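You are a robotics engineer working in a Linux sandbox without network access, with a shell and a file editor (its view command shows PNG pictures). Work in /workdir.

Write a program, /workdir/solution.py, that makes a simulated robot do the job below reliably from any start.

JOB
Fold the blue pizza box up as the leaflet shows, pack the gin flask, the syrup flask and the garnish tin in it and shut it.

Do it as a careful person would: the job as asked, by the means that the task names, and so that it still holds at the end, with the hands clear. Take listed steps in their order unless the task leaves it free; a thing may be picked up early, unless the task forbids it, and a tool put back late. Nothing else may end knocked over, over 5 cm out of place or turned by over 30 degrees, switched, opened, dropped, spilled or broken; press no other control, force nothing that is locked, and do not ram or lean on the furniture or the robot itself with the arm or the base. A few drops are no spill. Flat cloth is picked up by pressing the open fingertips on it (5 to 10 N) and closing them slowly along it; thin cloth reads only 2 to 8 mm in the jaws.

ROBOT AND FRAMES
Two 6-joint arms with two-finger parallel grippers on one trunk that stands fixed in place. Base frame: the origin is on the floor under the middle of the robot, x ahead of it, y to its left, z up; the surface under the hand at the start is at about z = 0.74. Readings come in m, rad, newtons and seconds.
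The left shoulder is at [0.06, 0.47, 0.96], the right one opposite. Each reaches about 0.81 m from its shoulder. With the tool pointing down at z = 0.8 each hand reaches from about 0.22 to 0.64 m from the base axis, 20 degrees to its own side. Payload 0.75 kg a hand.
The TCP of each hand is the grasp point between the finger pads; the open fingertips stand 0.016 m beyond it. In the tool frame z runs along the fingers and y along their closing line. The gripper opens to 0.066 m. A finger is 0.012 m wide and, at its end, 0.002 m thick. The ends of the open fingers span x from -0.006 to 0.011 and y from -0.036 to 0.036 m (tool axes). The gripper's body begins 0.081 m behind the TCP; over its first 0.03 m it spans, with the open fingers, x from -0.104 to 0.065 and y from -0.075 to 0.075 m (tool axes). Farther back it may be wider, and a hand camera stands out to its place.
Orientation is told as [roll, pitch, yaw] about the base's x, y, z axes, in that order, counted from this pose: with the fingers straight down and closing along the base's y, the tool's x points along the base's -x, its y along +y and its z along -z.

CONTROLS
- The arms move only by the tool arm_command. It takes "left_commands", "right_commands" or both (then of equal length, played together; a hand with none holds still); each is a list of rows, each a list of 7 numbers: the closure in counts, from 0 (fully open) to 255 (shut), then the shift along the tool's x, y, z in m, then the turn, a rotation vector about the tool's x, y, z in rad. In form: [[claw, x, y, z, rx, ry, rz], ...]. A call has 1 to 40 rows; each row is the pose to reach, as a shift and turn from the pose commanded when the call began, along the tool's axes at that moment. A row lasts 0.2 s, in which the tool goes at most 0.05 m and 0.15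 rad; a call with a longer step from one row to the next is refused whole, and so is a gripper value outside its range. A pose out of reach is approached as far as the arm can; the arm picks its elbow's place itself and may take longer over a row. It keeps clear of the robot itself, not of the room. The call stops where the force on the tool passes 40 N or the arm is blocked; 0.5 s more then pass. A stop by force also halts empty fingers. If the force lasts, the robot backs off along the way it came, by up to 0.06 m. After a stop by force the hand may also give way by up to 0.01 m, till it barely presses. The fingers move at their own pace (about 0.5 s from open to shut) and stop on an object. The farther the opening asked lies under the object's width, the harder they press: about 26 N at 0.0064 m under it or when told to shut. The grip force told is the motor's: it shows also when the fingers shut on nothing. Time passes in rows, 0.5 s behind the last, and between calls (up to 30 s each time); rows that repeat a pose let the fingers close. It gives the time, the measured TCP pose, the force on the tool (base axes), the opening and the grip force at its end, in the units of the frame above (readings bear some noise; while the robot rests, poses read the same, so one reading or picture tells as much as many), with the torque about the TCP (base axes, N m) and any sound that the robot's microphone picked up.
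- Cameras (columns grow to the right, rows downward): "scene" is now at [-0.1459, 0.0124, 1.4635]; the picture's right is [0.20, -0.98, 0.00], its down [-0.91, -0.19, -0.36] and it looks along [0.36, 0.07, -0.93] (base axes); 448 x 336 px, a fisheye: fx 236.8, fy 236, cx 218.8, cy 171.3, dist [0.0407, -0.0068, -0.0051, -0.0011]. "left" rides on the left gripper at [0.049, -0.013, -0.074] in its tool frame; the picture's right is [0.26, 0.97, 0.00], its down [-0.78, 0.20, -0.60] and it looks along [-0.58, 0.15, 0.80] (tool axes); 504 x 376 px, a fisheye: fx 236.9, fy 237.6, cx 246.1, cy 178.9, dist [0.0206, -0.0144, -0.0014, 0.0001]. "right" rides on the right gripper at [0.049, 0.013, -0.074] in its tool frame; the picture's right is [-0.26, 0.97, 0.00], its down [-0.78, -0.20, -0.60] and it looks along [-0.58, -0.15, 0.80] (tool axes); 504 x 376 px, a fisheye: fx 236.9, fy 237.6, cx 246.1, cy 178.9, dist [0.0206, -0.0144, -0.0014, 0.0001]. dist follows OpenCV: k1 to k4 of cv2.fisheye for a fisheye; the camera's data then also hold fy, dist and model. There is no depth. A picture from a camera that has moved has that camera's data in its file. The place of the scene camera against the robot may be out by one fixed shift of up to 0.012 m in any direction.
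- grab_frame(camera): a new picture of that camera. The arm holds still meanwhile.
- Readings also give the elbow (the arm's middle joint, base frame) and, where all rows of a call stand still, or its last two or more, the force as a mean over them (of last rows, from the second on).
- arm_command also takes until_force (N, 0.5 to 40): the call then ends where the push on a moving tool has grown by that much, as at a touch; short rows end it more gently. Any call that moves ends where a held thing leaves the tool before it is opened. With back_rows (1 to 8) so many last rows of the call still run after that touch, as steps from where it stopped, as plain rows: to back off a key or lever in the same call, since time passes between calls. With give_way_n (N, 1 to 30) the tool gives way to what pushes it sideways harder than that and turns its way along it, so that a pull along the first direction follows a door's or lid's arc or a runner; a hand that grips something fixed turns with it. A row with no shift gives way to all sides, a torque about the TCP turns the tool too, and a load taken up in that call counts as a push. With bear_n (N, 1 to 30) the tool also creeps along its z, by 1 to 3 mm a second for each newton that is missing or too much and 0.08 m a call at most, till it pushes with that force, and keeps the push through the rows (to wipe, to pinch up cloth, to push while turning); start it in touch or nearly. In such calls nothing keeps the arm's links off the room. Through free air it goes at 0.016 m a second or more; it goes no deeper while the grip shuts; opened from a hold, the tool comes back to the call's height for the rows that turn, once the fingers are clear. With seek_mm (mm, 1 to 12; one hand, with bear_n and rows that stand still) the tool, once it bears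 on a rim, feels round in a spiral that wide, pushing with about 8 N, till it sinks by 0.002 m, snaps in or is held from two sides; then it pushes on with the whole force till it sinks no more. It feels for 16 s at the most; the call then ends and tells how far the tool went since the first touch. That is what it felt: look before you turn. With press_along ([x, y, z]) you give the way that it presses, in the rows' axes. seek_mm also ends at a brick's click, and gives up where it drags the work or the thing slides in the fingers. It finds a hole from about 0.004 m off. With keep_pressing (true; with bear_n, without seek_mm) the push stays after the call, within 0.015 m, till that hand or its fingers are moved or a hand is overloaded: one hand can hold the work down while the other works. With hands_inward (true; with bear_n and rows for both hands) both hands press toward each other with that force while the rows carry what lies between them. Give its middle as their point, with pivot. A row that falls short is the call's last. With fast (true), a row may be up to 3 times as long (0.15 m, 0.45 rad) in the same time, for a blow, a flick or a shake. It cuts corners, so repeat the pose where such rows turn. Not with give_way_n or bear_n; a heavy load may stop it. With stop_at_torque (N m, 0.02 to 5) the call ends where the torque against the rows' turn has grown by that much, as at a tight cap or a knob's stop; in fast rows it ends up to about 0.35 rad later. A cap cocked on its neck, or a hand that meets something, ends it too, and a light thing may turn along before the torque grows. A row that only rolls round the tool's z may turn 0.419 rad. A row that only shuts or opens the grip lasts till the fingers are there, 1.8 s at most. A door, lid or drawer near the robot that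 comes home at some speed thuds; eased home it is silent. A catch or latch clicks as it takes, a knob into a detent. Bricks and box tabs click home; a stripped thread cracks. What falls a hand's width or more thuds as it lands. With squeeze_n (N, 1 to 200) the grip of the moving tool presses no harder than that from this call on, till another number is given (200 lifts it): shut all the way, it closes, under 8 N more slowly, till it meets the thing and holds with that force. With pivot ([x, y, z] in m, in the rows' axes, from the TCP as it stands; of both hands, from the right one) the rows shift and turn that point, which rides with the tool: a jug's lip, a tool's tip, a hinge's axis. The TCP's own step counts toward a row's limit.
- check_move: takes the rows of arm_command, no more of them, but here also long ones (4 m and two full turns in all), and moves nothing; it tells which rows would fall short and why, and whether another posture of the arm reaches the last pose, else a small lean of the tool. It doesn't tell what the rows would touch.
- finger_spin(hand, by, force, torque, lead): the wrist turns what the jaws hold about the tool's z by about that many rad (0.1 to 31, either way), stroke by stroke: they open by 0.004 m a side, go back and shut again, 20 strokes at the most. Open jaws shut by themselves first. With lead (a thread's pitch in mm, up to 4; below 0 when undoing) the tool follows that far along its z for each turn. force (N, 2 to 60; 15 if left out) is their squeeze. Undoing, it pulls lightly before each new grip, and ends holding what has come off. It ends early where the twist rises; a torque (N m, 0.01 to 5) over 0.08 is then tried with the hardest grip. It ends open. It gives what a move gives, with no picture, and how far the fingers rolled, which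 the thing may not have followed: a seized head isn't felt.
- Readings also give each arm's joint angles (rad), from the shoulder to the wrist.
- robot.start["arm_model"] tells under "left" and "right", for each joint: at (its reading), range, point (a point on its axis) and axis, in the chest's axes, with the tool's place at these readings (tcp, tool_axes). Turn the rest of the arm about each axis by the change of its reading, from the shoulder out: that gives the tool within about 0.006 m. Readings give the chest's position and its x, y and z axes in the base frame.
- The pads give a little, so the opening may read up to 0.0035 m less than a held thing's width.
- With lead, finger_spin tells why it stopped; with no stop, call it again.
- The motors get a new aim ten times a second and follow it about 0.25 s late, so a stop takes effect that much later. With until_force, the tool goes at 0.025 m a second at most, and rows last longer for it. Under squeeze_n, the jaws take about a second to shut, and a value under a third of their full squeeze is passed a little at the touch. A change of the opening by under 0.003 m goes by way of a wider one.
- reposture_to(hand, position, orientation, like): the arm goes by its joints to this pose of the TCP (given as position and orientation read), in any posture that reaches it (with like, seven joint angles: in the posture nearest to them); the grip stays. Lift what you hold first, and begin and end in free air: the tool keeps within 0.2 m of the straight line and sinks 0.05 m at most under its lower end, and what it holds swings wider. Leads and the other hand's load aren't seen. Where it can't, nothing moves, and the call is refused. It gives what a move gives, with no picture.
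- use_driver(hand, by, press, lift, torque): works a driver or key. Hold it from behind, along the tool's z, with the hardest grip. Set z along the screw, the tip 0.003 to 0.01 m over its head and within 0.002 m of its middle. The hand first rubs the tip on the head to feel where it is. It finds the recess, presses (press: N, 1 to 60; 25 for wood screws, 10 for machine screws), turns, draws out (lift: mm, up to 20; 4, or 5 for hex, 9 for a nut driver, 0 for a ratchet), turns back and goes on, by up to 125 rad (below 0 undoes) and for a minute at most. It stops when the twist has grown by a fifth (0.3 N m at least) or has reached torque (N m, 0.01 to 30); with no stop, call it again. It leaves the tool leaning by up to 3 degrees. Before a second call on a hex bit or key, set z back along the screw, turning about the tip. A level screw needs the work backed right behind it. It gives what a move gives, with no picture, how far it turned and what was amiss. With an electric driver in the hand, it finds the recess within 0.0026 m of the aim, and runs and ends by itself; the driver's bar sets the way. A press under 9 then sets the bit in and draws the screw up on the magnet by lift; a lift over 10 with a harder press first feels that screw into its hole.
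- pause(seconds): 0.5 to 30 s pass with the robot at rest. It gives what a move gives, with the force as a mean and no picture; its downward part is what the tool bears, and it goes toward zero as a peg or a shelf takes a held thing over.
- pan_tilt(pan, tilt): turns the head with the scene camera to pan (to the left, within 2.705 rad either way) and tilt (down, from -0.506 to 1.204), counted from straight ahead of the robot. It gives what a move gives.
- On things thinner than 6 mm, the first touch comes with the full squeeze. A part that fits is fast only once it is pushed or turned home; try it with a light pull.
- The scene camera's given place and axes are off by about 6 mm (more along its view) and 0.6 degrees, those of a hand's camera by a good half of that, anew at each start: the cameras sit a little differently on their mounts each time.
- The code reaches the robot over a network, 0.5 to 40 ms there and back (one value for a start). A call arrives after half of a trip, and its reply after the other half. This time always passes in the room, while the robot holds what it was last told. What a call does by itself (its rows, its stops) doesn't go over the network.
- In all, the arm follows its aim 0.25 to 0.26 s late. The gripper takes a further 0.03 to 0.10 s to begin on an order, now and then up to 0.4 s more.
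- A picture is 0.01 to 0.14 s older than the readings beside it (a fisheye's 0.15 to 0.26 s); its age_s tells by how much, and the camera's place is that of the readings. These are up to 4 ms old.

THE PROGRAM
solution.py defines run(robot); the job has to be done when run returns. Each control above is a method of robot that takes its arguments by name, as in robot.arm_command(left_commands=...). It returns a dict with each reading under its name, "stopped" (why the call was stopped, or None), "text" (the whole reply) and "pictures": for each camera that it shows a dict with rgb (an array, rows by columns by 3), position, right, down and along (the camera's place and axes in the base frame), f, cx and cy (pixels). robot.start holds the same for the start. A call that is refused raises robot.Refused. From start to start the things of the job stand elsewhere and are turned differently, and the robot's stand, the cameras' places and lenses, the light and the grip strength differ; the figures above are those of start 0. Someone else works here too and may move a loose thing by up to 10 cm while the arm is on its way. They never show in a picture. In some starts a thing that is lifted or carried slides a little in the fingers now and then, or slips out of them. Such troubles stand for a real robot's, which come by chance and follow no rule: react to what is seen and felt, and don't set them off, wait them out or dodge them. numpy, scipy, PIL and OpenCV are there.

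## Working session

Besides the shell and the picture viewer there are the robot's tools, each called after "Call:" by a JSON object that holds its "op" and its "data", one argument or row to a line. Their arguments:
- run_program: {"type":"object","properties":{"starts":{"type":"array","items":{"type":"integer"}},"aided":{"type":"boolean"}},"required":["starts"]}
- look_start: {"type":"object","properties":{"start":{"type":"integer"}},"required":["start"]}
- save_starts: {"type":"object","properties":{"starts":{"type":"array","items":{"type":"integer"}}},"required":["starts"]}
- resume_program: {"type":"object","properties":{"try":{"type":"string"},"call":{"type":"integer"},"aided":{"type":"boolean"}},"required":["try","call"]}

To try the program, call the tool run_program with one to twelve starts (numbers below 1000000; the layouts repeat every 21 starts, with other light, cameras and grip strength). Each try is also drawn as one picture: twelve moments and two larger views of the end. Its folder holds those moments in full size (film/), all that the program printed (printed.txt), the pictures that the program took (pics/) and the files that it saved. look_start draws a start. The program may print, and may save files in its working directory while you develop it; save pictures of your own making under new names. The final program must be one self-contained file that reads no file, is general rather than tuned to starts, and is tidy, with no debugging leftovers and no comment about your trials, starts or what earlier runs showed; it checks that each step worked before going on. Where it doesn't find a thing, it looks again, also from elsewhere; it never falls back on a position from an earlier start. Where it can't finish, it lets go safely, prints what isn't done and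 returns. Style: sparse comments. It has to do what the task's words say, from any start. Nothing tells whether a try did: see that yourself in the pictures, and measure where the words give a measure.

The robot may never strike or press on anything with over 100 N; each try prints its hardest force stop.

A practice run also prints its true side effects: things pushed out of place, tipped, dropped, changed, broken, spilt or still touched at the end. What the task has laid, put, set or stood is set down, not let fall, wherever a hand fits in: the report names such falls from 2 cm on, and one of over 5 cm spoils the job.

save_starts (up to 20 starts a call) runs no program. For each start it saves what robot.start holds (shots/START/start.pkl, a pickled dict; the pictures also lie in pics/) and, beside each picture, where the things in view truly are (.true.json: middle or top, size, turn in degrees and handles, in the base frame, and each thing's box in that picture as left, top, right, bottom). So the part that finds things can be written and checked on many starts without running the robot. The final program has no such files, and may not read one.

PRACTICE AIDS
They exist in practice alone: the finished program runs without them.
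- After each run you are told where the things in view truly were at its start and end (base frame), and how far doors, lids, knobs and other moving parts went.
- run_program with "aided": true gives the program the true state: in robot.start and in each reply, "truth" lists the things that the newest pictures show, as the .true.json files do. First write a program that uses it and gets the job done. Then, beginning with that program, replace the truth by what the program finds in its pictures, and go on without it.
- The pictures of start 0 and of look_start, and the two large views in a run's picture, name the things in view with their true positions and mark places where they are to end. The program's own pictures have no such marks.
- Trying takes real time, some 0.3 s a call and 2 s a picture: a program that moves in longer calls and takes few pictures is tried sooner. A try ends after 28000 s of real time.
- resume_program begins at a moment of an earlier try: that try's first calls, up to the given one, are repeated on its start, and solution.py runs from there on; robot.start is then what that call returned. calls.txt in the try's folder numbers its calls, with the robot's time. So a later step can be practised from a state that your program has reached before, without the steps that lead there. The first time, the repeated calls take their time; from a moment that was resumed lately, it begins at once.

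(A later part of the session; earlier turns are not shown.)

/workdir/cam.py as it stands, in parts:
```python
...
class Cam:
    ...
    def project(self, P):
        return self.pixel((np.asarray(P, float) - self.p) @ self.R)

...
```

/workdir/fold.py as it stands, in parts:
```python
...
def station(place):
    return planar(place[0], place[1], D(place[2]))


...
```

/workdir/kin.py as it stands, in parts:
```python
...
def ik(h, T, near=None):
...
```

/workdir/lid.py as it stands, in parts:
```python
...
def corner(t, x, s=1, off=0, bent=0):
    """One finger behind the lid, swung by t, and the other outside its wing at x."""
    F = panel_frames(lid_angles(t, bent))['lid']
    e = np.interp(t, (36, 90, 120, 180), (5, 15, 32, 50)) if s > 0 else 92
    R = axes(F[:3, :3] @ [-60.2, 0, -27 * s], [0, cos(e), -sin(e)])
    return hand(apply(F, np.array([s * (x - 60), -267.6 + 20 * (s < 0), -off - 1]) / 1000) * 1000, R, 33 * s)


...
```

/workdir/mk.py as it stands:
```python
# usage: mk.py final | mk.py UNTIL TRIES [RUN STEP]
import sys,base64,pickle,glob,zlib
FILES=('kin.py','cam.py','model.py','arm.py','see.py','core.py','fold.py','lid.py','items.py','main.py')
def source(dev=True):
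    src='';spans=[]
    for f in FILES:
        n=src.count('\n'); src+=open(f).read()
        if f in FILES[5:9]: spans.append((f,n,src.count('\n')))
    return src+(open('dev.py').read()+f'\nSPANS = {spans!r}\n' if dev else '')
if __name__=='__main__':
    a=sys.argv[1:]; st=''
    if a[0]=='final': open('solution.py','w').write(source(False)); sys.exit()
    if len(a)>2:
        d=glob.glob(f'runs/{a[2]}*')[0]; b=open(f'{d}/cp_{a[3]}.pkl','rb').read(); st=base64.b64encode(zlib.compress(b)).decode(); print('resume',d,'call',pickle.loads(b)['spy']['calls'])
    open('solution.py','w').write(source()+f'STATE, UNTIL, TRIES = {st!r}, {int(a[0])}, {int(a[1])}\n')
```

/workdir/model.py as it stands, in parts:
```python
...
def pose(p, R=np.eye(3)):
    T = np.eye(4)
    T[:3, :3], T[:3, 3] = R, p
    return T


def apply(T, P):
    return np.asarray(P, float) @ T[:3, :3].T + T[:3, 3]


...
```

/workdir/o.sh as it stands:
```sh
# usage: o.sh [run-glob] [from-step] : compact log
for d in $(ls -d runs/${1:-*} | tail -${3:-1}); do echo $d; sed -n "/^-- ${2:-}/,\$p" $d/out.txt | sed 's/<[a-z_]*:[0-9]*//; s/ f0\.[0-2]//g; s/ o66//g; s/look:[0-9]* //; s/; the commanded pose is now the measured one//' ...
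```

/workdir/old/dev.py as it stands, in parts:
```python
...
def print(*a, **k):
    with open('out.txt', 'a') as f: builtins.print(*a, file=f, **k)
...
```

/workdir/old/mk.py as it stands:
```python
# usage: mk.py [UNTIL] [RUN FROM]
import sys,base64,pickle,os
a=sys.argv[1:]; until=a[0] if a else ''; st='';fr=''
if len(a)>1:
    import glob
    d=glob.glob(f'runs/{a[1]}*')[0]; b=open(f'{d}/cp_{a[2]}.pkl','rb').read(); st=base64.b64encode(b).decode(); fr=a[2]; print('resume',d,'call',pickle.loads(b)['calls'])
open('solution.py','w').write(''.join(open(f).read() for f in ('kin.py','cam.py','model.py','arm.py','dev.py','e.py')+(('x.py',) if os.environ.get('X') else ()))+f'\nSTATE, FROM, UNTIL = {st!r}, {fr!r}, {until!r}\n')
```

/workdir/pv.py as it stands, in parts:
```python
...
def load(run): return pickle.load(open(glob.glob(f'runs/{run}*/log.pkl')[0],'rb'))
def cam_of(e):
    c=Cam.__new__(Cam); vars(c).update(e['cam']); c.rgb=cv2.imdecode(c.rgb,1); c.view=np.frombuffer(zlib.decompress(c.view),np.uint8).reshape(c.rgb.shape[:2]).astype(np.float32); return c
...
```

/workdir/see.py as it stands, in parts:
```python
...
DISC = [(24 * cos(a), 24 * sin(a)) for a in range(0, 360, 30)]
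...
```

```bash
cd /workdir && python3 sm.py 074
```

```text
== 074_start14
  1:350,-143,-8,0 2:95 3:19 4:96/92 5:84/86/90/90 6:16 7:90/78/102 click2 8: 9:90/-0.5 10:57 11:56 12:69/90 13:94/37/-0.6 14:357,-86,-143,1,15 15:390,-22,178,1,14 16:327,-20,179,1,14 
   #519 see #521 look:84<tuck_wings:181 NO MATCH
   #532 see #534 look:84<tuck_wings:199 NO MATCH
   #532 see #534 look:84<tuck_wings:199 NO MATCH
   #532 FAILED look:88<tuck_wings:199 the box is not where it was
 17:45/23/48/49 
   #538 FAILED shut:214 the right hand cannot reach [0.4 0.1 0.9]
   #538 FAILED shut:214 the right hand cannot reach [0.4 0.1 0.9]
   #538 FAILED shut:214 the right hand cannot reach [0.4 0.1 0.9]
   #538 FAILED shut:214 the right hand cannot reach [0.4 0.1 0.9]
   #538 GAVE UP shut the lid tries
 18:397,110,-23,0/23/74 
  END s+=90 e++=90 front=90 inner=98 top=81 e+-=92 back=45 s-=89 e--=92 w+=49 lid=23 flap=74 w-=49 e-+=90
== 074_start18
  1:345,-139,-12,0 2:94 3:17 4:94/89 5:85/84/89/91 6:16 
   #414 squeeze:278<roll_front:305 !stopped in row 4 (left hand): the force on the tool passed its limit at 40 N (the readings are from after the 
   #414 FAILED squeeze:278<roll_front:305 stopped in row 4 (left hand): the force on the tool passed its limit at 40 N (the readings are from after the stop);
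 7:89/70/108 click2 8: 9:37/-0.6 10:54 11:56 12:76/30 13:94/32/-2.5 14:357,-95,-120,1,15 15:387,-11,0,0,14 16:325,-28,-180,2,15 
   #617 FAILED tuck_wings:172 the right hand cannot reach [ 0.4 -0.3  0.8]
 17:91/54/88/88 18:367,-45,0,0/92/94 
  -- DONE t 1216 
  END s+=90 e-+=90 front=90 e++=90 back=90 top=81 e+-=92 s-=90 inner=98 e--=93 lid=92 w-=88 w+=88 flap=94
== 074_start5
  
   #57 FAILED carry:64<make_room:140 the right hand missed its hold
   #69 FAILED carry:64<make_room:140 the right hand missed its hold
 1:341,-134,-10,0 
   #141 see #143 look:84<fold_side:192 NO MATCH
   #141 see #143 look:84<fold_side:192 NO MATCH
 2:91 3:20 
   #229 fold_side:190 !stopped in row 12 (right hand): the force on the tool passed its limit at 40 N (the readings are from after th
   #229 FAILED fold_side:190 stopped in row 12 (right hand): the force on the tool passed its limit at 40 N (the readings are from after the stop); the comman
 4:96/91 
   #354 see #356 look:84<press:23 NO MATCH
   #354 see #356 look:84<press:23 NO MATCH
   #369 FAILED fold_ears:231 the right hand missed its hold
   #377 see #379 look:84<press:23 NO MATCH
   #377 see #379 look:84<press:23 NO MATCH
   #389 FAILED fold_ears:231 the right hand missed its hold
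   #397 see #399 look:84<press:23 NO MATCH
   #397 see #399 look:84<press:23 NO MATCH
   #411 FAILED fold_ears:231 the right hand missed its hold
   #416 GAVE UP turn the ears in tries
 5:86/86/92/89 
  END e-+=86 inner=0 back=0 top=-0 s-=90 e--=88 front=0 s+=91 e+-=92 lid=0 w-=1 e++=85 flap=0 w+=0
== 074_start8
  1:371,-158,-8,0 2:95 3:18 4:95/88 5:86/85/90/92 6:16 
   #357 squeeze:278<roll_front:305 !stopped in row 4 (left hand): the force on the tool passed its limit at 40 N (the readings are from after the 
   #357 FAILED squeeze:278<roll_front:305 stopped in row 4 (left hand): the force on the tool passed its limit at 40 N (the readings are from after the stop);
 7:90/77/102 click2 8: 9:36/-0.7 10:55 11:58 12:77/30 13:94/32/-2.4 14:349,-76,-162,0,15 15:389,-17,178,0,14 16:323,-15,178,2,15 
   #566 FAILED tuck_wings:172 the right hand cannot reach [ 0.4 -0.3  0.8]
   #582 FAILED tuck_wings:172 the right hand cannot reach [ 0.4 -0.3  0.8]
   #595 FAILED tuck_wings:171 the right hand cannot reach [ 0.4 -0.4  0.8]
   #609 FAILED tuck_wings:172 the right hand cannot reach [ 0.4 -0.3  0.8]
   #613 GAVE UP tuck the wings in tries
 17:32/-2.4/55/58 
  END s-=90 e-+=90 front=90 top=82 e--=93 back=32 inner=97 s+=90 e++=90 e+-=92 w-=57 lid=-2 flap=94 w+=54
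```

```bash
cd /workdir && sh o.sh 074_start14 17 | cut -c1-170 | head -40; sh o.sh 074_start18 17 | cut -c1-170 | sed -n '7,80p'
```

```text
runs/074_start14
-- 17 tuck the wings in: call 505 t 952
#506 tuck_wings:164 l[22 150 86]
#507 tuck_wings:165 l[23 125 57]
#508 tuck_wings:165 l[22 125 49]
   see #510 142/148 odd4 local[5 -2 4] world[3 -1] 1 flap:103(94)
#511 tuck_wings:167 l[32 103 41] box=360,-41,-2,0 gin=389,-27,179,0,14 syr=327,-25,179,0,14 gar=357,-92,-143,0,15
#512 tuck_wings:168 l[32 103 41]
#513 tuck_wings:171 r[69 -337 98]
#514 tuck_wings:172 r[63 -237 87]
#515 tuck_wings:174 r[63 -20 145] back=91 lid=44
#517 tuck_wings:176 l[30 145 93]
#518 tuck_wings:179 l[-45 43 223] flap=71 box=356,-55,11,0 gin=380,-35,-168,0,14 syr=319,-47,-169,0,14 gar=362,-107,-131,0,15
#519 tuck_wings:180 l[-55 -15 223]
   see #521 NO MATCH
   see #521 97/117 odd16 local[-1 3 -3] world[0 3] -2 back:92(90) lid:42(44) flap:103(71)
#522 tuck_wings:185 l[-60 -27 146]
#523 tuck_wings:185 l[-69 -26 142]
#524 tuck_wings:185 l[-68 -25 139]
#525 tuck_wings:185 l[-68 -26 143]
#526 tuck_wings:186 l[-67 -26 126]
#527 tuck_wings:193 l[-46 -28 126] r[52 -19 142] w+=55
#528 tuck_wings:194 l[-40 -40 128] r[33 -29 152] f0.3 s+=92 s-=92 w+=69 lid=42 w-=69 box=356,-45,13,1 gin=380,-24,-166,1,16 syr=319,-38,-167,1,15 gar=364,-97,-129,1,16
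#529 tuck_wings:195 l[-14 -39 123] f0.7 r[35 -27 147] f0.3 w+=82 w-=122 box=347,-36,15,0 gin=370,-16,-164,0,14 syr=309,-32,-165,0,14 gar=357,-89,-127,0,15
#530 tuck_wings:196 l[-50 -43 116] r[50 -44 132] s+=90 s-=89 w+=57 w-=63 box=350,-23,17,0 gin=372,-2,-162,0,14 syr=312,-20,-163,0,14 gar=362,-76,-125,0,15
#531 tuck_wings:197 l[-53 -42 190] lid=38
#532 tuck_wings:198 l[-92 -41 139] w+=48 lid=48 w-=46 box=397,110,-23,0 gin=427,109,158,0,14 syr=368,133,158,0,14 gar=371,59,-164,0,15
   see #534 NO MATCH
   see #534 NO MATCH
   FAILED the box is not where it was
#535 let_go:121 r[108 -169 158]
#536 let_go:121 l[-101 -25 184] lid=41 w-=49
#537 park:48 l[-183 65 351] back=45 lid=23 flap=74
   see #539 watch:96 134/184 odd5 local[87 -145 0] world[-26 -35] 77 back:97(45) lid:46(23) w+:89(49) w-:88(49) flap:103(74)
   items #540 survey:105 syr[-3 2 3] gin[-4 5 -7] gar[-5 3 0]
-- 18 shut the lid: call 540 t 1025
   FAILED shut:214 the right hand cannot reach [0.4 0.1 0.9]
   see #541 watch:96 138/183 odd3 local[-26 -33 0] world[-28 -35] 78 back:97(45) lid:44(23) w+:90(49) w-:88(49) flap:103(74)
   items #542 survey:105 syr[-3 2 3] gin[-4 5 -7] gar[-5 3 0]
   FAILED shut:214 the right hand cannot reach [0.4 0.1 0.9]
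#615 tuck_wings:167 l[34 103 44] box=359,-43,-1,0 gin=387,-14,0,0,14 syr=325,-31,180,0,14 gar=357,-99,-120,0,15
#616 tuck_wings:168 l[34 103 43]
#617 tuck_wings:171 r[51 -352 85]
   FAILED tuck_wings:172 the right hand cannot reach [ 0.4 -0.3  0.8]
#618 let_go:121 r[64 -451 98]
#619 let_go:121 l[31 141 76]
   see #622 watch:96 237/244 odd2 local[2 -1 0] world[2 -1] -1 inner:103(98)
   items #623 survey:105 gin[4 2 0] gar[4 0 0]
   items #626 survey:105 gin[4 5 0] syr[0 4 0] gar[1 3 0]
#627 tuck_wings:164 l[30 151 79]
#628 tuck_wings:165 l[30 126 51]
#629 tuck_wings:165 l[29 123 50]
   see #631 164/167 odd6 local[8 -2 6] world[4 -1] -1 inner:103(98)
#632 tuck_wings:167 l[34 102 43] box=360,-49,-1,0 gin=388,-20,-1,0,14 syr=326,-37,179,0,14 gar=358,-105,-121,0,15
#633 tuck_wings:168 l[33 102 43]
#634 tuck_wings:171 r[57 -350 84]
#635 tuck_wings:172 r[56 -251 73]
#636 tuck_wings:174 r[65 -27 143] back=91 lid=35
#638 tuck_wings:176 l[31 144 97]
#639 tuck_wings:179 l[-63 17 218]
#640 tuck_wings:180 l[-62 -40 217]
   see #642 142/148 odd7 local[1 6 2] world[3 4] -1 front:84(90) inner:103(98) back:87(91) lid:41(36)
#643 tuck_wings:185 l[-69 -33 151]
#644 tuck_wings:185 l[-68 -31 153]
#645 tuck_wings:186 l[-66 -33 136] lid=40
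#646 tuck_wings:193 l[-48 -34 135] r[51 -26 137]
#647 tuck_wings:194 l[-21 -36 135] r[18 -27 140] f0.8 w-=111 w+=103 box=364,-47,-1,0 gin=392,-18,0,0,14 syr=330,-35,179,0,14 gar=362,-103,-121,0,15
#648 tuck_wings:195 l[-18 -16 114] f0.3 r[18 -5 120] f0.5 lid=54 w-=115 syr=330,-35,-180,0,14
#649 tuck_wings:196 l[-53 -16 115] r[46 -10 119] w-=88 w+=88 box=367,-45,0,0 gin=394,-15,1,0,14 syr=332,-32,-179,0,14 gar=366,-101,-119,0,15
#650 tuck_wings:197 l[-55 -17 195]
#651 tuck_wings:198 l[-29 171 135]
   see #653 194/195 odd2 local[1 0 1] world[-5 0] -2 inner:104(98) back:91(91) lid:52(54) w+:91(88) w-:88(88)
-- 18 shut the lid: call 653 t 1174
#654 shut:225 r[48 5 93] lid=66
#655 shut:227 l[4 145 96]
#656 shut:228 l[3 116 98]
#657 shut:228 l[-2 117 92]
#658 shut:228 l[-1 117 94]
   see #660 164/167 odd15 local[10 -2 8] world[1 -1] -2 inner:105(98) back:93(91) lid:63(66)
#661 shut:230 l[13 78 103] flap=112
#662 shut:233 l[15 83 74] r[48 13 69] lid=79 flap=128
#663 shut:234 l[11 150 118] lid=81 flap=96
#664 shut:235 r[48 16 45] lid=92 flap=94
#666 shut:237 r[50 17 124]
   see #668 136/134 odd10 local[11 0 8] world[4 -1] -1 inner:105(98) back:90(90) lid:90(92)
-- DONE t 1216
END s+=90 e-+=90 front=90 e++=90 back=90 top=81 e+-=92 s-=90 inner=98 e--=93 lid=92 w-=88 w+=88 flap=94
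```

```bash
cd /workdir && cat > t.py <<'E'
from mk import source
exec(source(False))
np.set_printoptions(precision=2,suppress=True)
for yaw in (-4,0,4):
  A=station((0.36,-0.04,yaw))
  for t in (26,30,36,50,70,90,128):
    T=A@corner(t,116,1,15); print(yaw,t,ik('right',pose([0,-.1,.01])@T),ik('right',T), T[:3,3])
E
python3 t.py | sed -n 8,14p; sh o.sh 074_start5 0 | sed -n 1,75p | cut -c1-150 | grep -v 'go:\|find_things'
```

```text
0 26 [-0.31  0.87  1.68  1.12  1.69 -2.99] [-0.08  0.87  1.76  1.31  1.55 -3.02] [ 0.45 -0.31  0.82]
0 30 [-0.29  0.85  1.68  1.11  1.7  -2.96] [-0.06  0.84  1.75  1.3   1.56 -2.97] [ 0.45 -0.3   0.83]
0 36 [-0.26  0.81  1.67  1.1   1.72 -2.9 ] [-0.04  0.81  1.73  1.28  1.57 -2.9 ] [ 0.45 -0.29  0.84]
0 50 [-0.19  0.72  1.66  1.09  1.71 -2.74] [ 0.04  0.73  1.69  1.25  1.56 -2.72] [ 0.45 -0.27  0.88]
0 70 [-0.06  0.65  1.62  1.1   1.7  -2.5 ] [ 0.16  0.69  1.59  1.24  1.55 -2.45] [ 0.45 -0.22  0.91]
0 90 [ 0.08  0.65  1.55  1.14  1.67 -2.27] [ 0.28  0.72  1.45  1.26  1.52 -2.19] [ 0.45 -0.16  0.92]
0 128 [ 0.29  0.67  1.41  1.01  1.47 -1.81] [ 0.47  0.81  1.18  1.07  1.38 -1.65] [ 0.45 -0.08  0.9 ]
runs/074_start5
-- 0 find the blank: call 0 t 0
   see #13 watch:96 140/152 odd1 local[4 -5 0] world[4 -5] 1 
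   items #14 survey:105 syr[3 -2 -2] gin[9 -4 0] gar[7 -4 0]
-- 1 lay the blank ready: call 14 t 17
#15 carry:58 l[-3 364 79]
   items #17 spot:36 syr[9 -8 -2] gar[1 -7 0]
   item syr[4 -6 -2]
#18 carry:62 l[20 359 41]
#19 carry:63 l[38 358 9]
#20 carry:64 l[38 359 9] o39 f31.2
#21 carry:67 l[35 361 41] o39 f31.4 syr=575,45,-109,1,43
#22 carry:68 l[-134 403 45] o39 f30.4 syr=432,148,-89,0,48
#23 set_down:88 l[-129 403 41] o39 f30.8 syr=436,146,-89,0,44
#24 set_down:88 l[-130 405 39] o39 f30.4 syr=437,149,-89,1,42
#25 set_down:91 l[-116 410 8] o39 f30.9 syr=451,148,-88,1,11
#26 set_down:92 l[-116 410 8] o46
#27 set_down:93 l[-154 395 85]
   items #29 spot:36 syr[6 -4 -2] gin[6 -10 0]
   item syr[2 -5 -2]
#30 carry:58 l[-88 288 83]
   items #32 spot:36 syr[3 -1 -2] gin[3 -4 0] gar[-5 -4 0]
   item gin[1 -4 -2]
#33 carry:62 l[-78 286 40]
#34 carry:62 l[-78 288 40]
#35 carry:62 l[-75 286 47]
#36 carry:62 l[-79 288 37]
#37 carry:63 l[-67 285 4]
#38 carry:64 l[-65 286 4] o39 f31.0
#39 carry:67 l[-67 287 41] o39 f31.3 gin=434,19,69,1,47
#40 carry:68 l[-5 429 41] o39 f31.1 gin=547,136,31,3,44
#41 set_down:88 l[-5 429 36] o39 f31.4 gin=548,136,31,3,39
#42 set_down:88 l[-4 428 39] o39 f30.6 gin=549,134,30,3,42
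#43 set_down:88 l[-4 428 41] o39 f31.2
#44 set_down:91 l[6 418 9] o39 f30.9 gin=554,121,31,3,12
#45 set_down:92 l[6 418 9] o46 gin=554,121,31,0,11
#46 set_down:93 l[-16 439 91]
   items #48 spot:36 gin[2 -4 -1]
   item gin[1 -5 -1]
#50 carry:58 r[55 245 73]
   items #52 spot:36 gin[8 -34 159] gar[-2 -16 0]
   item gar[-2 -16 0]
#53 carry:62 r[67 247 34]
#54 carry:62 r[66 249 35]
#55 carry:62 r[66 248 39]
#56 carry:63 r[77 262 15]
#57 carry:64 r[77 262 15] o0 f24.1 gar=601,-26,-16,0,12
   FAILED carry:64 the right hand missed its hold
   see #61 watch:96 143/153 odd0 local[4 -5 0] world[4 -5] 1 
   items #62 survey:105 syr[6 -4 -2] gin[5 -4 -1] gar[6 -4 0]
#63 carry:58 r[77 257 81]
   items #65 spot:36 gin[11 -19 -11] gar[-3 -13 0]
   item gar[-9 -16 0]
#66 carry:62 r[80 267 48]
#67 carry:62 r[79 269 43]
#68 carry:63 r[89 289 16]
#69 carry:64 r[89 291 16] o0 f23.7 gar=603,-10,-16,0,12
   FAILED carry:64 the right hand missed its hold
   see #73 watch:96 144/155 odd0 local[4 -5 0] world[4 -5] 1 
   items #74 survey:105 syr[6 -4 -2] gin[5 -4 -1] gar[7 -5 0]
   see #77 157/188 odd12 local[0 -6 0] world[3 -6] -1 
#84 drag:65 r[-7 -68 4] box=360,-142,-18,0
#85 drag:68 r[-5 -69 34]
   see #87 watch:96 127/164 odd7 local[5 -4 0] world[5 -4] 0 
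   see #90 119/121 odd13 local[-2 -7 3] world[4 -6] -2 
   see #98 71/73 odd2 local[0 -2 0] world[1 -4] -1 
#104 drag:65 l[-10 173 6] r[80 -181 4] box=344,-135,-11,0
#105 drag:68 r[82 -180 38]
#106 drag:68 l[0 170 42] box=341,-134,-10,0
```

```bash
cd /workdir && python3 pv.py 074_start5 1.3 2 52 65 356n 379n && sh o.sh 074_start5 5 | cut -c1-150 | sed -n '2,200p' | grep -v 'fold_ears:23[3-9]' | head -70
```

```text
-- 5 turn the ears in: call 275 t 500
#276 take_wall:77 r[80 -67 83] o40
#277 take_wall:77 r[91 -73 82] o40
   see #279 114/119 odd18 local[-5 -4 -1] world[2 -6] -5 s+:85(91) e-+:-38(-43)
#280 take_wall:79 r[90 -50 33] o40
#281 take_wall:80 r[92 -49 33] o2 f30.4
#282 slide:87 r[91 -50 33] o2 f31.1 s+=93 box=360,-119,4,0
#283 bring:96 r[89 -50 32] o30 s+=91
#284 bring:97 r[87 -50 81] o30
   see #287 141/140 odd8 local[1 -1 1] world[-4 -3] -3 
#293 fold_ears:228 r[105 116 77] o50
   see #295 152/162 odd6 local[4 -8 -2] world[-4 -3] -3 
#296 fold_ears:230 r[105 115 41] o50
#297 fold_ears:231 r[106 114 40] o2 f31.1 e++=-20
   see #304 120/128 odd1 local[-1 -9 2] world[-8 -4] -4 e++:86(86)
#305 fold_ears:228 r[-101 126 77] o50
   see #307 142/148 odd11 local[5 -10 -5] world[-6 -11] -4 
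#308 fold_ears:230 r[-104 111 36] o50
#309 fold_ears:231 r[-106 112 35] o2 f31.1 e-+=-31 s-=90
   see #317 241/251 odd18 local[5 -7 -1] world[0 -10] -3 e-+:-14(86)
#318 fold_ears:228 r[97 -147 77] o50
   see #320 133/142 odd9 local[0 -7 1] world[4 -5] -3 e-+:-14(86)
#321 fold_ears:230 r[105 -135 45] o50
#322 fold_ears:231 r[104 -135 43] o2 f31.1 inner=0.2 front=-0.6 e+-=-21
   see #330 111/112 odd4 local[-1 -5 2] world[3 -4] -3 e+-:92(92) e-+:-14(86)
#331 fold_ears:228 r[-105 -128 75] o50
   see #333 85/83 odd8 local[0 -10 -1] world[5 -10] -3 e-+:-14(86)
#334 fold_ears:230 r[-104 -140 40] o50
#335 fold_ears:231 r[-105 -140 40] o2 f30.8 e--=-20
   see #343 241/256 odd9 local[3 -7 1] world[7 -10] -4 e-+:-14(86) e--:87(88)
#346 take_wall:77 r[94 -67 81] o40
   see #348 99/105 odd13 local[2 -6 -1] world[7 -5] -4 e-+:-14(86)
#349 take_wall:79 r[96 -53 33] o40
#350 take_wall:80 r[91 -53 33] o2 f31.1 box=369,-117,5,0
#351 slide:87 r[92 -53 33] o2 f31.2 front=0.1 box=357,-119,4,0
#352 bring:96 r[89 -52 31] o30
#353 bring:97 r[89 -52 82] o30
   see #356 NO MATCH
   see #356 NO MATCH
#364 fold_ears:228 r[-71 116 83] o50
#365 fold_ears:228 r[-84 125 75] o50
   see #367 125/135 odd10 local[6 -9 -4] world[-1 -10] -4 e-+:-14(86)
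#368 fold_ears:230 r[-92 117 38] o50
#369 fold_ears:231 r[-92 116 37] o0 f24.1
   FAILED fold_ears:231 the right hand missed its hold
#370 let_go:120 r[-93 116 36] o30
#371 let_go:121 r[-91 116 86] o30
#372 let_go:121 l[16 193 50] box=357,-113,4,0
   see #375 watch:96 183/186 odd6 local[5 -4 0] world[5 -4] -0 e-+:-12(86)
   items #376 survey:105 syr[6 -4 -2] gin[8 -4 -1] gar[7 -5 0]
   see #379 NO MATCH
   see #379 NO MATCH
#385 fold_ears:228 r[-91 121 77] o50
   see #387 130/162 odd12 local[5 -9 -4] world[4 -7] -1 e-+:-14(86)
#388 fold_ears:230 r[-92 115 38] o50
#389 fold_ears:231 r[-93 114 37] o0 f22.9
   FAILED fold_ears:231 the right hand missed its hold
#390 let_go:120 r[-93 114 36] o30
#391 let_go:121 r[-92 115 86] o30
#392 let_go:121 l[5 198 49] box=356,-109,4,0
   see #395 watch:96 185/187 odd3 local[6 -5 0] world[6 -5] -0 e-+:-13(86)
   items #396 survey:105 syr[6 -1 -2] gin[8 -4 -1] gar[7 -5 0]
   see #399 NO MATCH
   see #399 NO MATCH
#407 fold_ears:228 r[-91 121 76] o50
   see #409 131/162 odd11 local[5 -10 -4] world[4 -7] -1 e-+:-14(86)
#410 fold_ears:230 r[-93 114 37] o50
#411 fold_ears:231 r[-93 114 36] o0 f23.5
   FAILED fold_ears:231 the right hand missed its hold
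#412 let_go:120 r[-93 114 36] o30
```

View /workdir/v/a.png

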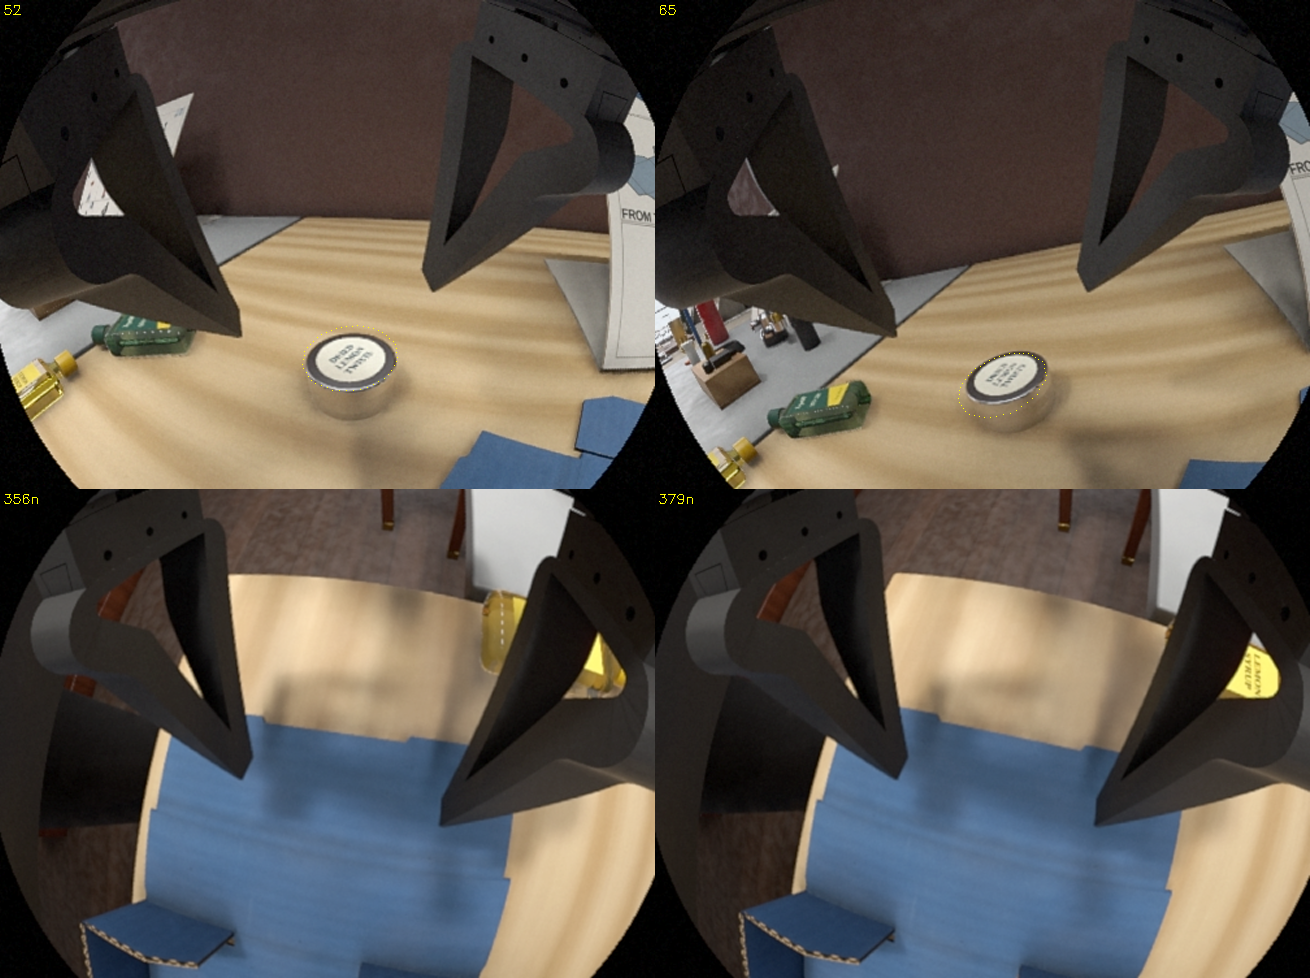

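```bash
cd /workdir && cat > t.py <<'E'
from pv import *
ims=[]
for d in sorted(glob.glob('runs/07[1-4]*/log.pkl')):
    for e in pickle.load(open(d,'rb')):
        if 'item' in e and 'tin' in e['item'][0]:
            c=cam_of(e); T=e['item'][1]; u,v=c.project(T[:3,3]+[0,0,.024]).astype(int)
            im=cv2.getRectSubPix(c.rgb,(130,130),(float(u),float(v))); 
            for p in c.project(apply(T,np.c_[DISC,[24]*12]/1000)): cv2.circle(im,(int(p[0]-u+65),int(p[1]-v+65)),1,(255,0,0),-1)
            cv2.putText(im,d[5:8]+d[14:16]+' %d'%e['call'],(2,10),0,.35,(255,255,0)); ims.append(im[::-1,::-1] if 0 else im)
print(len(ims)); ims+=[ims[0]*0]*(-len(ims)%9)
cv2.imwrite('v/b.png',np.vstack([np.hstack(ims[i:i+9]) for i in range(0,len(ims),9)])[...,::-1])
E
python3 t.py; python3 pv.py 074_start5 1.4 2 317 317n
```

```text
42
```

View /workdir/v/b.png

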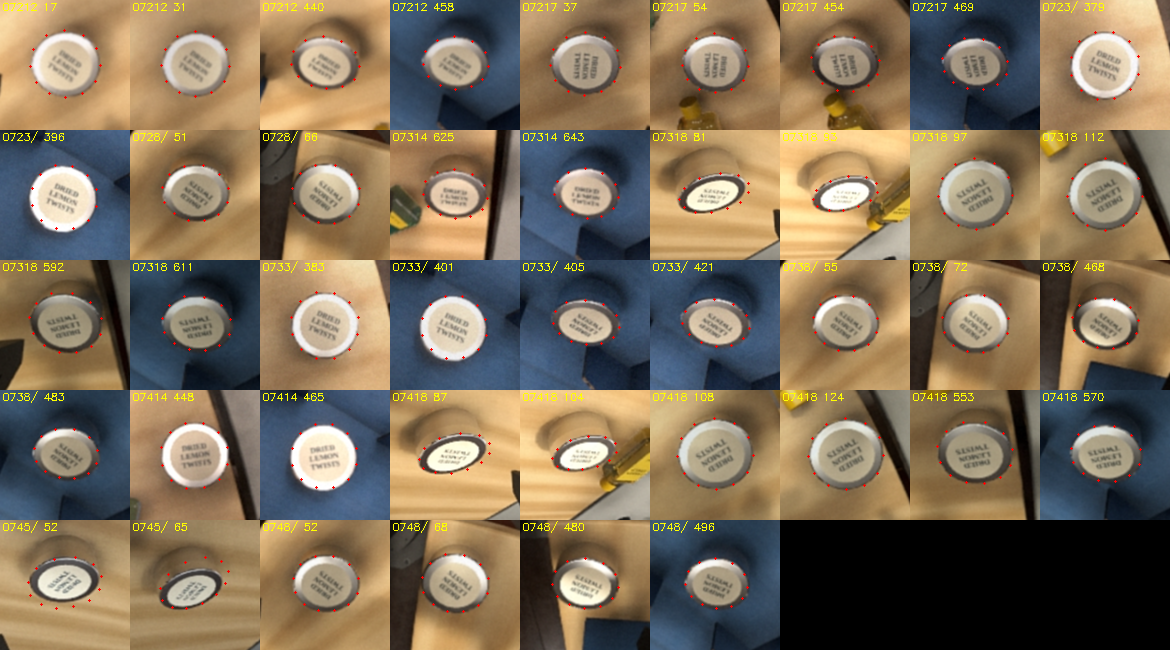

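View /workdir/v/a.png

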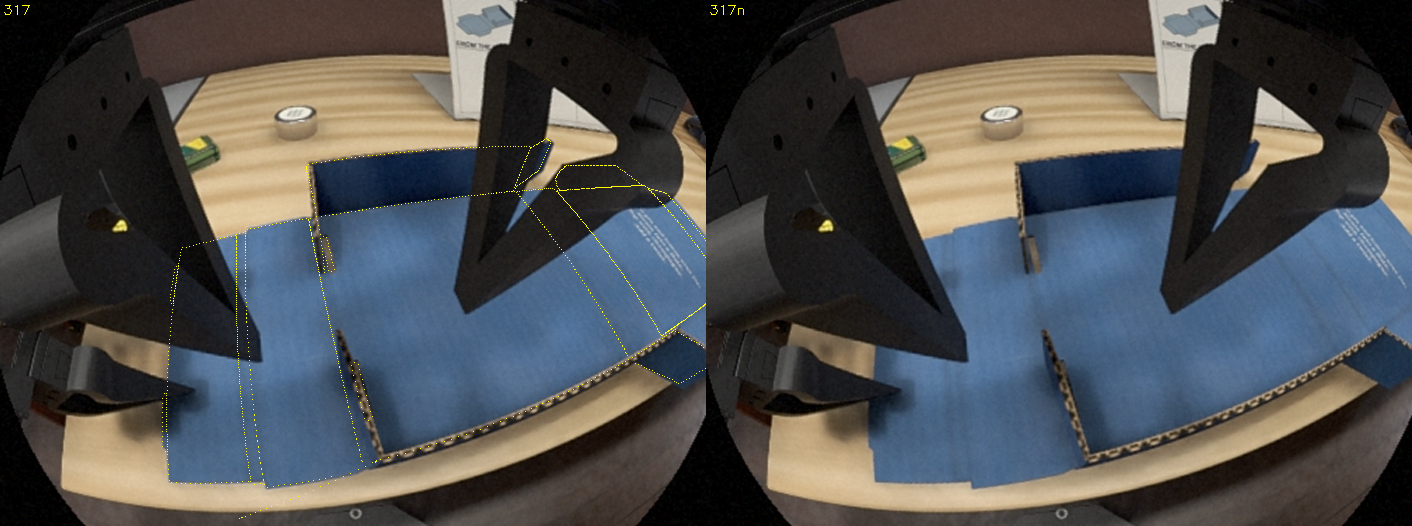

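```bash
cd /workdir && for r in 074_start8 074_start18 074_start14; do sh o.sh $r 7 | sed -n '1,/^-- 9/p' | grep -E 'runs|squeeze|roll_front:3|seat|click' | cut -c1-135 | head -22; done; sed -n '290,312p' fold.py
```

```text
runs/074_start8
#349 squeeze:278 l[-19 57 36] o40 f1.0 inner=28
#350 squeeze:278 l[-19 60 22] o36 f1.2 inner=46
#351 squeeze:278 l[-19 63 10] o32 f1.5 inner=58
#352 squeeze:278 l[-20 65 7] o29 f5.8 inner=60
#353 squeeze:278 l[-20 73 6] o19 f19.7 top=77 inner=90
#354 squeeze:278 l[-19 80 6] o12 f10.8 top=70 inner=107
#355 squeeze:278 l[-20 84 6] o8 f33.4 inner=110
#356 squeeze:278 l[-20 84 5] o8 f33.2
#357 squeeze:278 l[-20 86 5] o11 f32.8 top=76 inner=105 box=370,-105,-2,0 !stopped in row 4 (left hand): the force on the tool passed i
   FAILED squeeze:278 stopped in row 4 (left hand): the force on the tool passed its limit at 40 N (the readings are from after the sto
#358 roll_front:307 l[-21 84 6] o8 f33.2 top=74
#359 roll_front:308 l[-20 85 7] o30 top=77 inner=102
#360 roll_front:309 l[-20 86 7]
#361 roll_front:310 l[-18 85 88]
#362 roll_front:311 r[-5 -14 81]
#364 roll_front:313 l[-3 66 83]
-- 8 click the tabs home: call 366 t 685
#373 press:27 l[-5 89 57] back=-1.2 !heard: click, click
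#375 seat_tabs:326 l[-2 89 82] back=-0.1
runs/074_start18
#404 squeeze:278 l[-23 62 38] o41 f3.6 top=98 s-=90 inner=24
#405 squeeze:278 l[-22 66 29] o39 f1.1 inner=37 !stopped in row 3 (left hand): the held thing left the tool
#406 squeeze:278 l[-23 65 28] o36 f6.0 r[-13 -19 3]
#407 squeeze:278 l[-23 69 24] o35 inner=46 !stopped in row 3 (left hand): the held thing left the tool
#408 squeeze:278 l[-22 68 17] o35 f1.1 r[-13 -19 4] f0.4 inner=51
#409 squeeze:278 l[-25 72 6] o30 f6.9 top=95 inner=60
#410 squeeze:278 l[-24 81 6] o19 f17.3 top=77 inner=91 box=366,-104,-1,0
#411 squeeze:278 l[-26 85 6] o14 f18.0 top=70 inner=104
#412 squeeze:278 l[-25 91 6] o8 f33.2 inner=111
#413 squeeze:278 l[-25 91 6] o8 f33.0
#414 squeeze:278 l[-26 92 5] o10 f32.6 top=72 inner=108 !stopped in row 4 (left hand): the force on the tool passed its limit at 40 N (
   FAILED squeeze:278 stopped in row 4 (left hand): the force on the tool passed its limit at 40 N (the readings are from after the sto
#415 roll_front:307 l[-26 92 7] o8 f33.1
#416 roll_front:308 l[-26 88 12] o30 top=70
#417 roll_front:309 l[-26 88 12]
#418 roll_front:310 l[-25 88 93]
#419 roll_front:311 r[-11 -16 78]
#421 roll_front:313 l[-5 68 89]
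-- 8 click the tabs home: call 423 t 770
#433 seat_tabs:326 l[4 90 86] back=-0.2 box=364,-100,-2,0
#434 seat_tabs:331 l[49 90 74] o50
runs/074_start14
#304 squeeze:278 l[-16 64 35] o41 f0.9 front=88 inner=29
#305 squeeze:278 l[-17 68 20] o37 f1.0 inner=48
#306 squeeze:278 l[-18 72 9] o32 f1.3 inner=60
#307 squeeze:278 l[-19 73 5] o27 f1.5 inner=62
#308 squeeze:278 l[-19 80 4] o18 f16.4 front=90 inner=92 top=76
#309 squeeze:278 l[-18 86 5] o12 f10.0 inner=107 top=70
#310 squeeze:278 l[-19 91 5] o8 f21.2 inner=109 top=72
#311 squeeze:278 l[-19 91 4] o8 f20.9 inner=107
#312 squeeze:278 l[-20 91 4] o10 f27.4 top=74
#314 roll_front:307 l[-19 90 5] o8 f20.9
#315 roll_front:308 l[-18 91 5] o30 inner=102 top=76
#316 roll_front:309 l[-18 92 5]
#317 roll_front:310 l[-17 93 83]
#318 roll_front:311 r[0 -15 83] top=78 box=355,-112,4,0
#320 roll_front:313 l[4 73 83]
-- 8 click the tabs home: call 322 t 634
#330 press:27 l[0 95 57] inner=99 top=80 back=-2.3 lid=-1.2 !heard: click, click
#332 seat_tabs:326 l[3 91 86] back=-0.1 lid=0.1 box=351,-108,4,0
    a.move(*[H(f, t0, i0) for f in np.linspace(f0, 92, 5)[1:]], push=F(2, 90), step=0.008)
    way = [t for t in (12, 25, 40, 55, 70) if t > t0] + [90]
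    a.move(*[H(92, t) for t in way], push=[F(8, 90 + t) for t in way], step=0.005)
    for y, z, lean in (60, 46, 20), (63, 34, 14), (67, 22, 7), (71, 14, 0):
        squeeze(y, z, lean, 0, push=(0, 0, -11), step=0.003)
    for _ in range(5):
        if a.tip(B)[2] < 9.5:
            break
        z -= min(4, a.tip(B)[2] - 7.5)
        squeeze(y, z, 0, push=(0, 0, -11), step=0.001, hold=1)
    z = a.tip(B)[2]
    for y, less in (77, 5), (83, 5), (89, 9):
        squeeze(y, z, 0, less, push=(0, 0, -5), step=0.003, hold=2)
    with contextlib.suppress(Failed):
        squeeze(y, z - 1, 0, push=(0, 0, -12), hold=1)
        squeeze(y, z - 1, -8, push=(0, 0, -12), turn=0.04)
        g.pause(3)
    a.move(B @ E @ hand([88, 0, 10], aim(0, 0, 10), -3.5), hold=1)
    a.jaws(0.03)
    a.jaws(OPEN)
    a.rise(0.08)
    pin.rise(0.07)
    g.park(pin)
```

```bash
cd /workdir && sed -n '/^-- 8/,/^-- 9/p' runs/074_start18/out.txt | cut -c1-150; grep -h -B3 'click' runs/07[23]*/out.txt | grep -v '^--' | grep -B1 click | cut -c1-150
```

```text
-- 8 click the tabs home: call 423 t 770
#424 press:22<seat_tabs:325 l[-1 93 94] o66 f0.2
   see #426 look:84<press:23 117/117 odd3 local[-1 4 2] world[-1 5] -0 top:81(70) inner:98(108)
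#427 press:24<seat_tabs:325 l[0 91 79] o66 f0.0
#428 press:25<seat_tabs:325 l[0 91 70] o66 f0.1
#429 press:25<seat_tabs:325 l[1 95 65] o66 f0.1
#430 press:26<seat_tabs:325 l[3 92 61] o66 f0.1
#431 press:27<seat_tabs:325 l[2 93 60] o65 f0.0
#432 press:28<seat_tabs:325 l[2 94 60] o65 f0.1 back=-1.2
#433 seat_tabs:326 l[4 90 86] o66 f0.1 back=-0.2 box=364,-100,-2,0
#434 seat_tabs:331 l[49 90 74] o50 f0.1
   see #436 look:84<seat_tabs:332 75/78 odd5 local[-1 5 -1] world[0 2] -1 top:81(70) inner:98(108)
#437 seat_tabs:333 l[43 96 10] o50 f0.0
#438 seat_tabs:334 l[44 95 10] o8 f21.9 inner=110
#439 seat_tabs:335 l[43 96 8] o10 f26.3 top=79 inner=102
#440 seat_tabs:336 l[43 102 7] o29 f0.0 inner=100 box=364,-104,-2,0
#441 seat_tabs:337 l[42 99 77] o30 f0.0
#442 seat_tabs:331 l[-42 97 74] o50 f0.0
   see #444 look:84<seat_tabs:332 95/101 odd2 local[2 6 -3] world[0 6] -2 
#445 seat_tabs:333 l[-43 98 9] o50 f0.1
#446 seat_tabs:334 l[-43 96 9] o8 f24.1
#447 seat_tabs:335 l[-43 97 8] o10 f32.7 !heard: click, click
#448 seat_tabs:336 l[-44 100 8] o29 f0.1 top=81 inner=98
#449 seat_tabs:337 l[-46 99 78] o30 f0.0
-- 9 fold up the back wall: call 449 t 810
#331 squeeze:269<roll_front:294 l[-14 80 13] o8 f32.7
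#332 squeeze:269<roll_front:295 l[-13 81 11] o10 f32.4 inner=101 top=80 !heard: click, click
--
#342 squeeze:269<roll_front:294 l[-26 94 3] o8 f27.5
#343 squeeze:269<roll_front:295 l[-26 93 3] o10 f31.1 top=80 !heard: click, click
--
#263 squeeze:269<roll_front:294 l[-27 86 12] o8 f19.7 top=73 inner=108
#264 squeeze:269<roll_front:295 l[-28 86 10] o10 f22.3 top=80 inner=101 !heard: click, click
--
#474 squeeze:277<roll_front:301 l[-16 88 6] o9 f11.0 inner=100 top=80
#475 squeeze:277<roll_front:301 l[-16 91 5] o8 f32.6 !heard: click, click
--
#418 press:25<seat_tabs:322 l[0 88 65] o66 f0.1
#419 press:26<seat_tabs:322 l[-1 87 60] o66 f0.1 top=81 inner=98 !heard: click, click
--
#270 squeeze:277<roll_front:302 l[-22 86 12] o8 f22.2
#271 squeeze:277<roll_front:303 l[-24 87 10] o10 f26.4 top=81 inner=100 box=369,-111,2,0 !heard: click, click
--
#360 press:25<seat_tabs:322 l[1 85 64] o66 f0.0
#361 press:26<seat_tabs:322 l[2 83 59] o66 f0.1 top=81 inner=98 !heard: click, click
```

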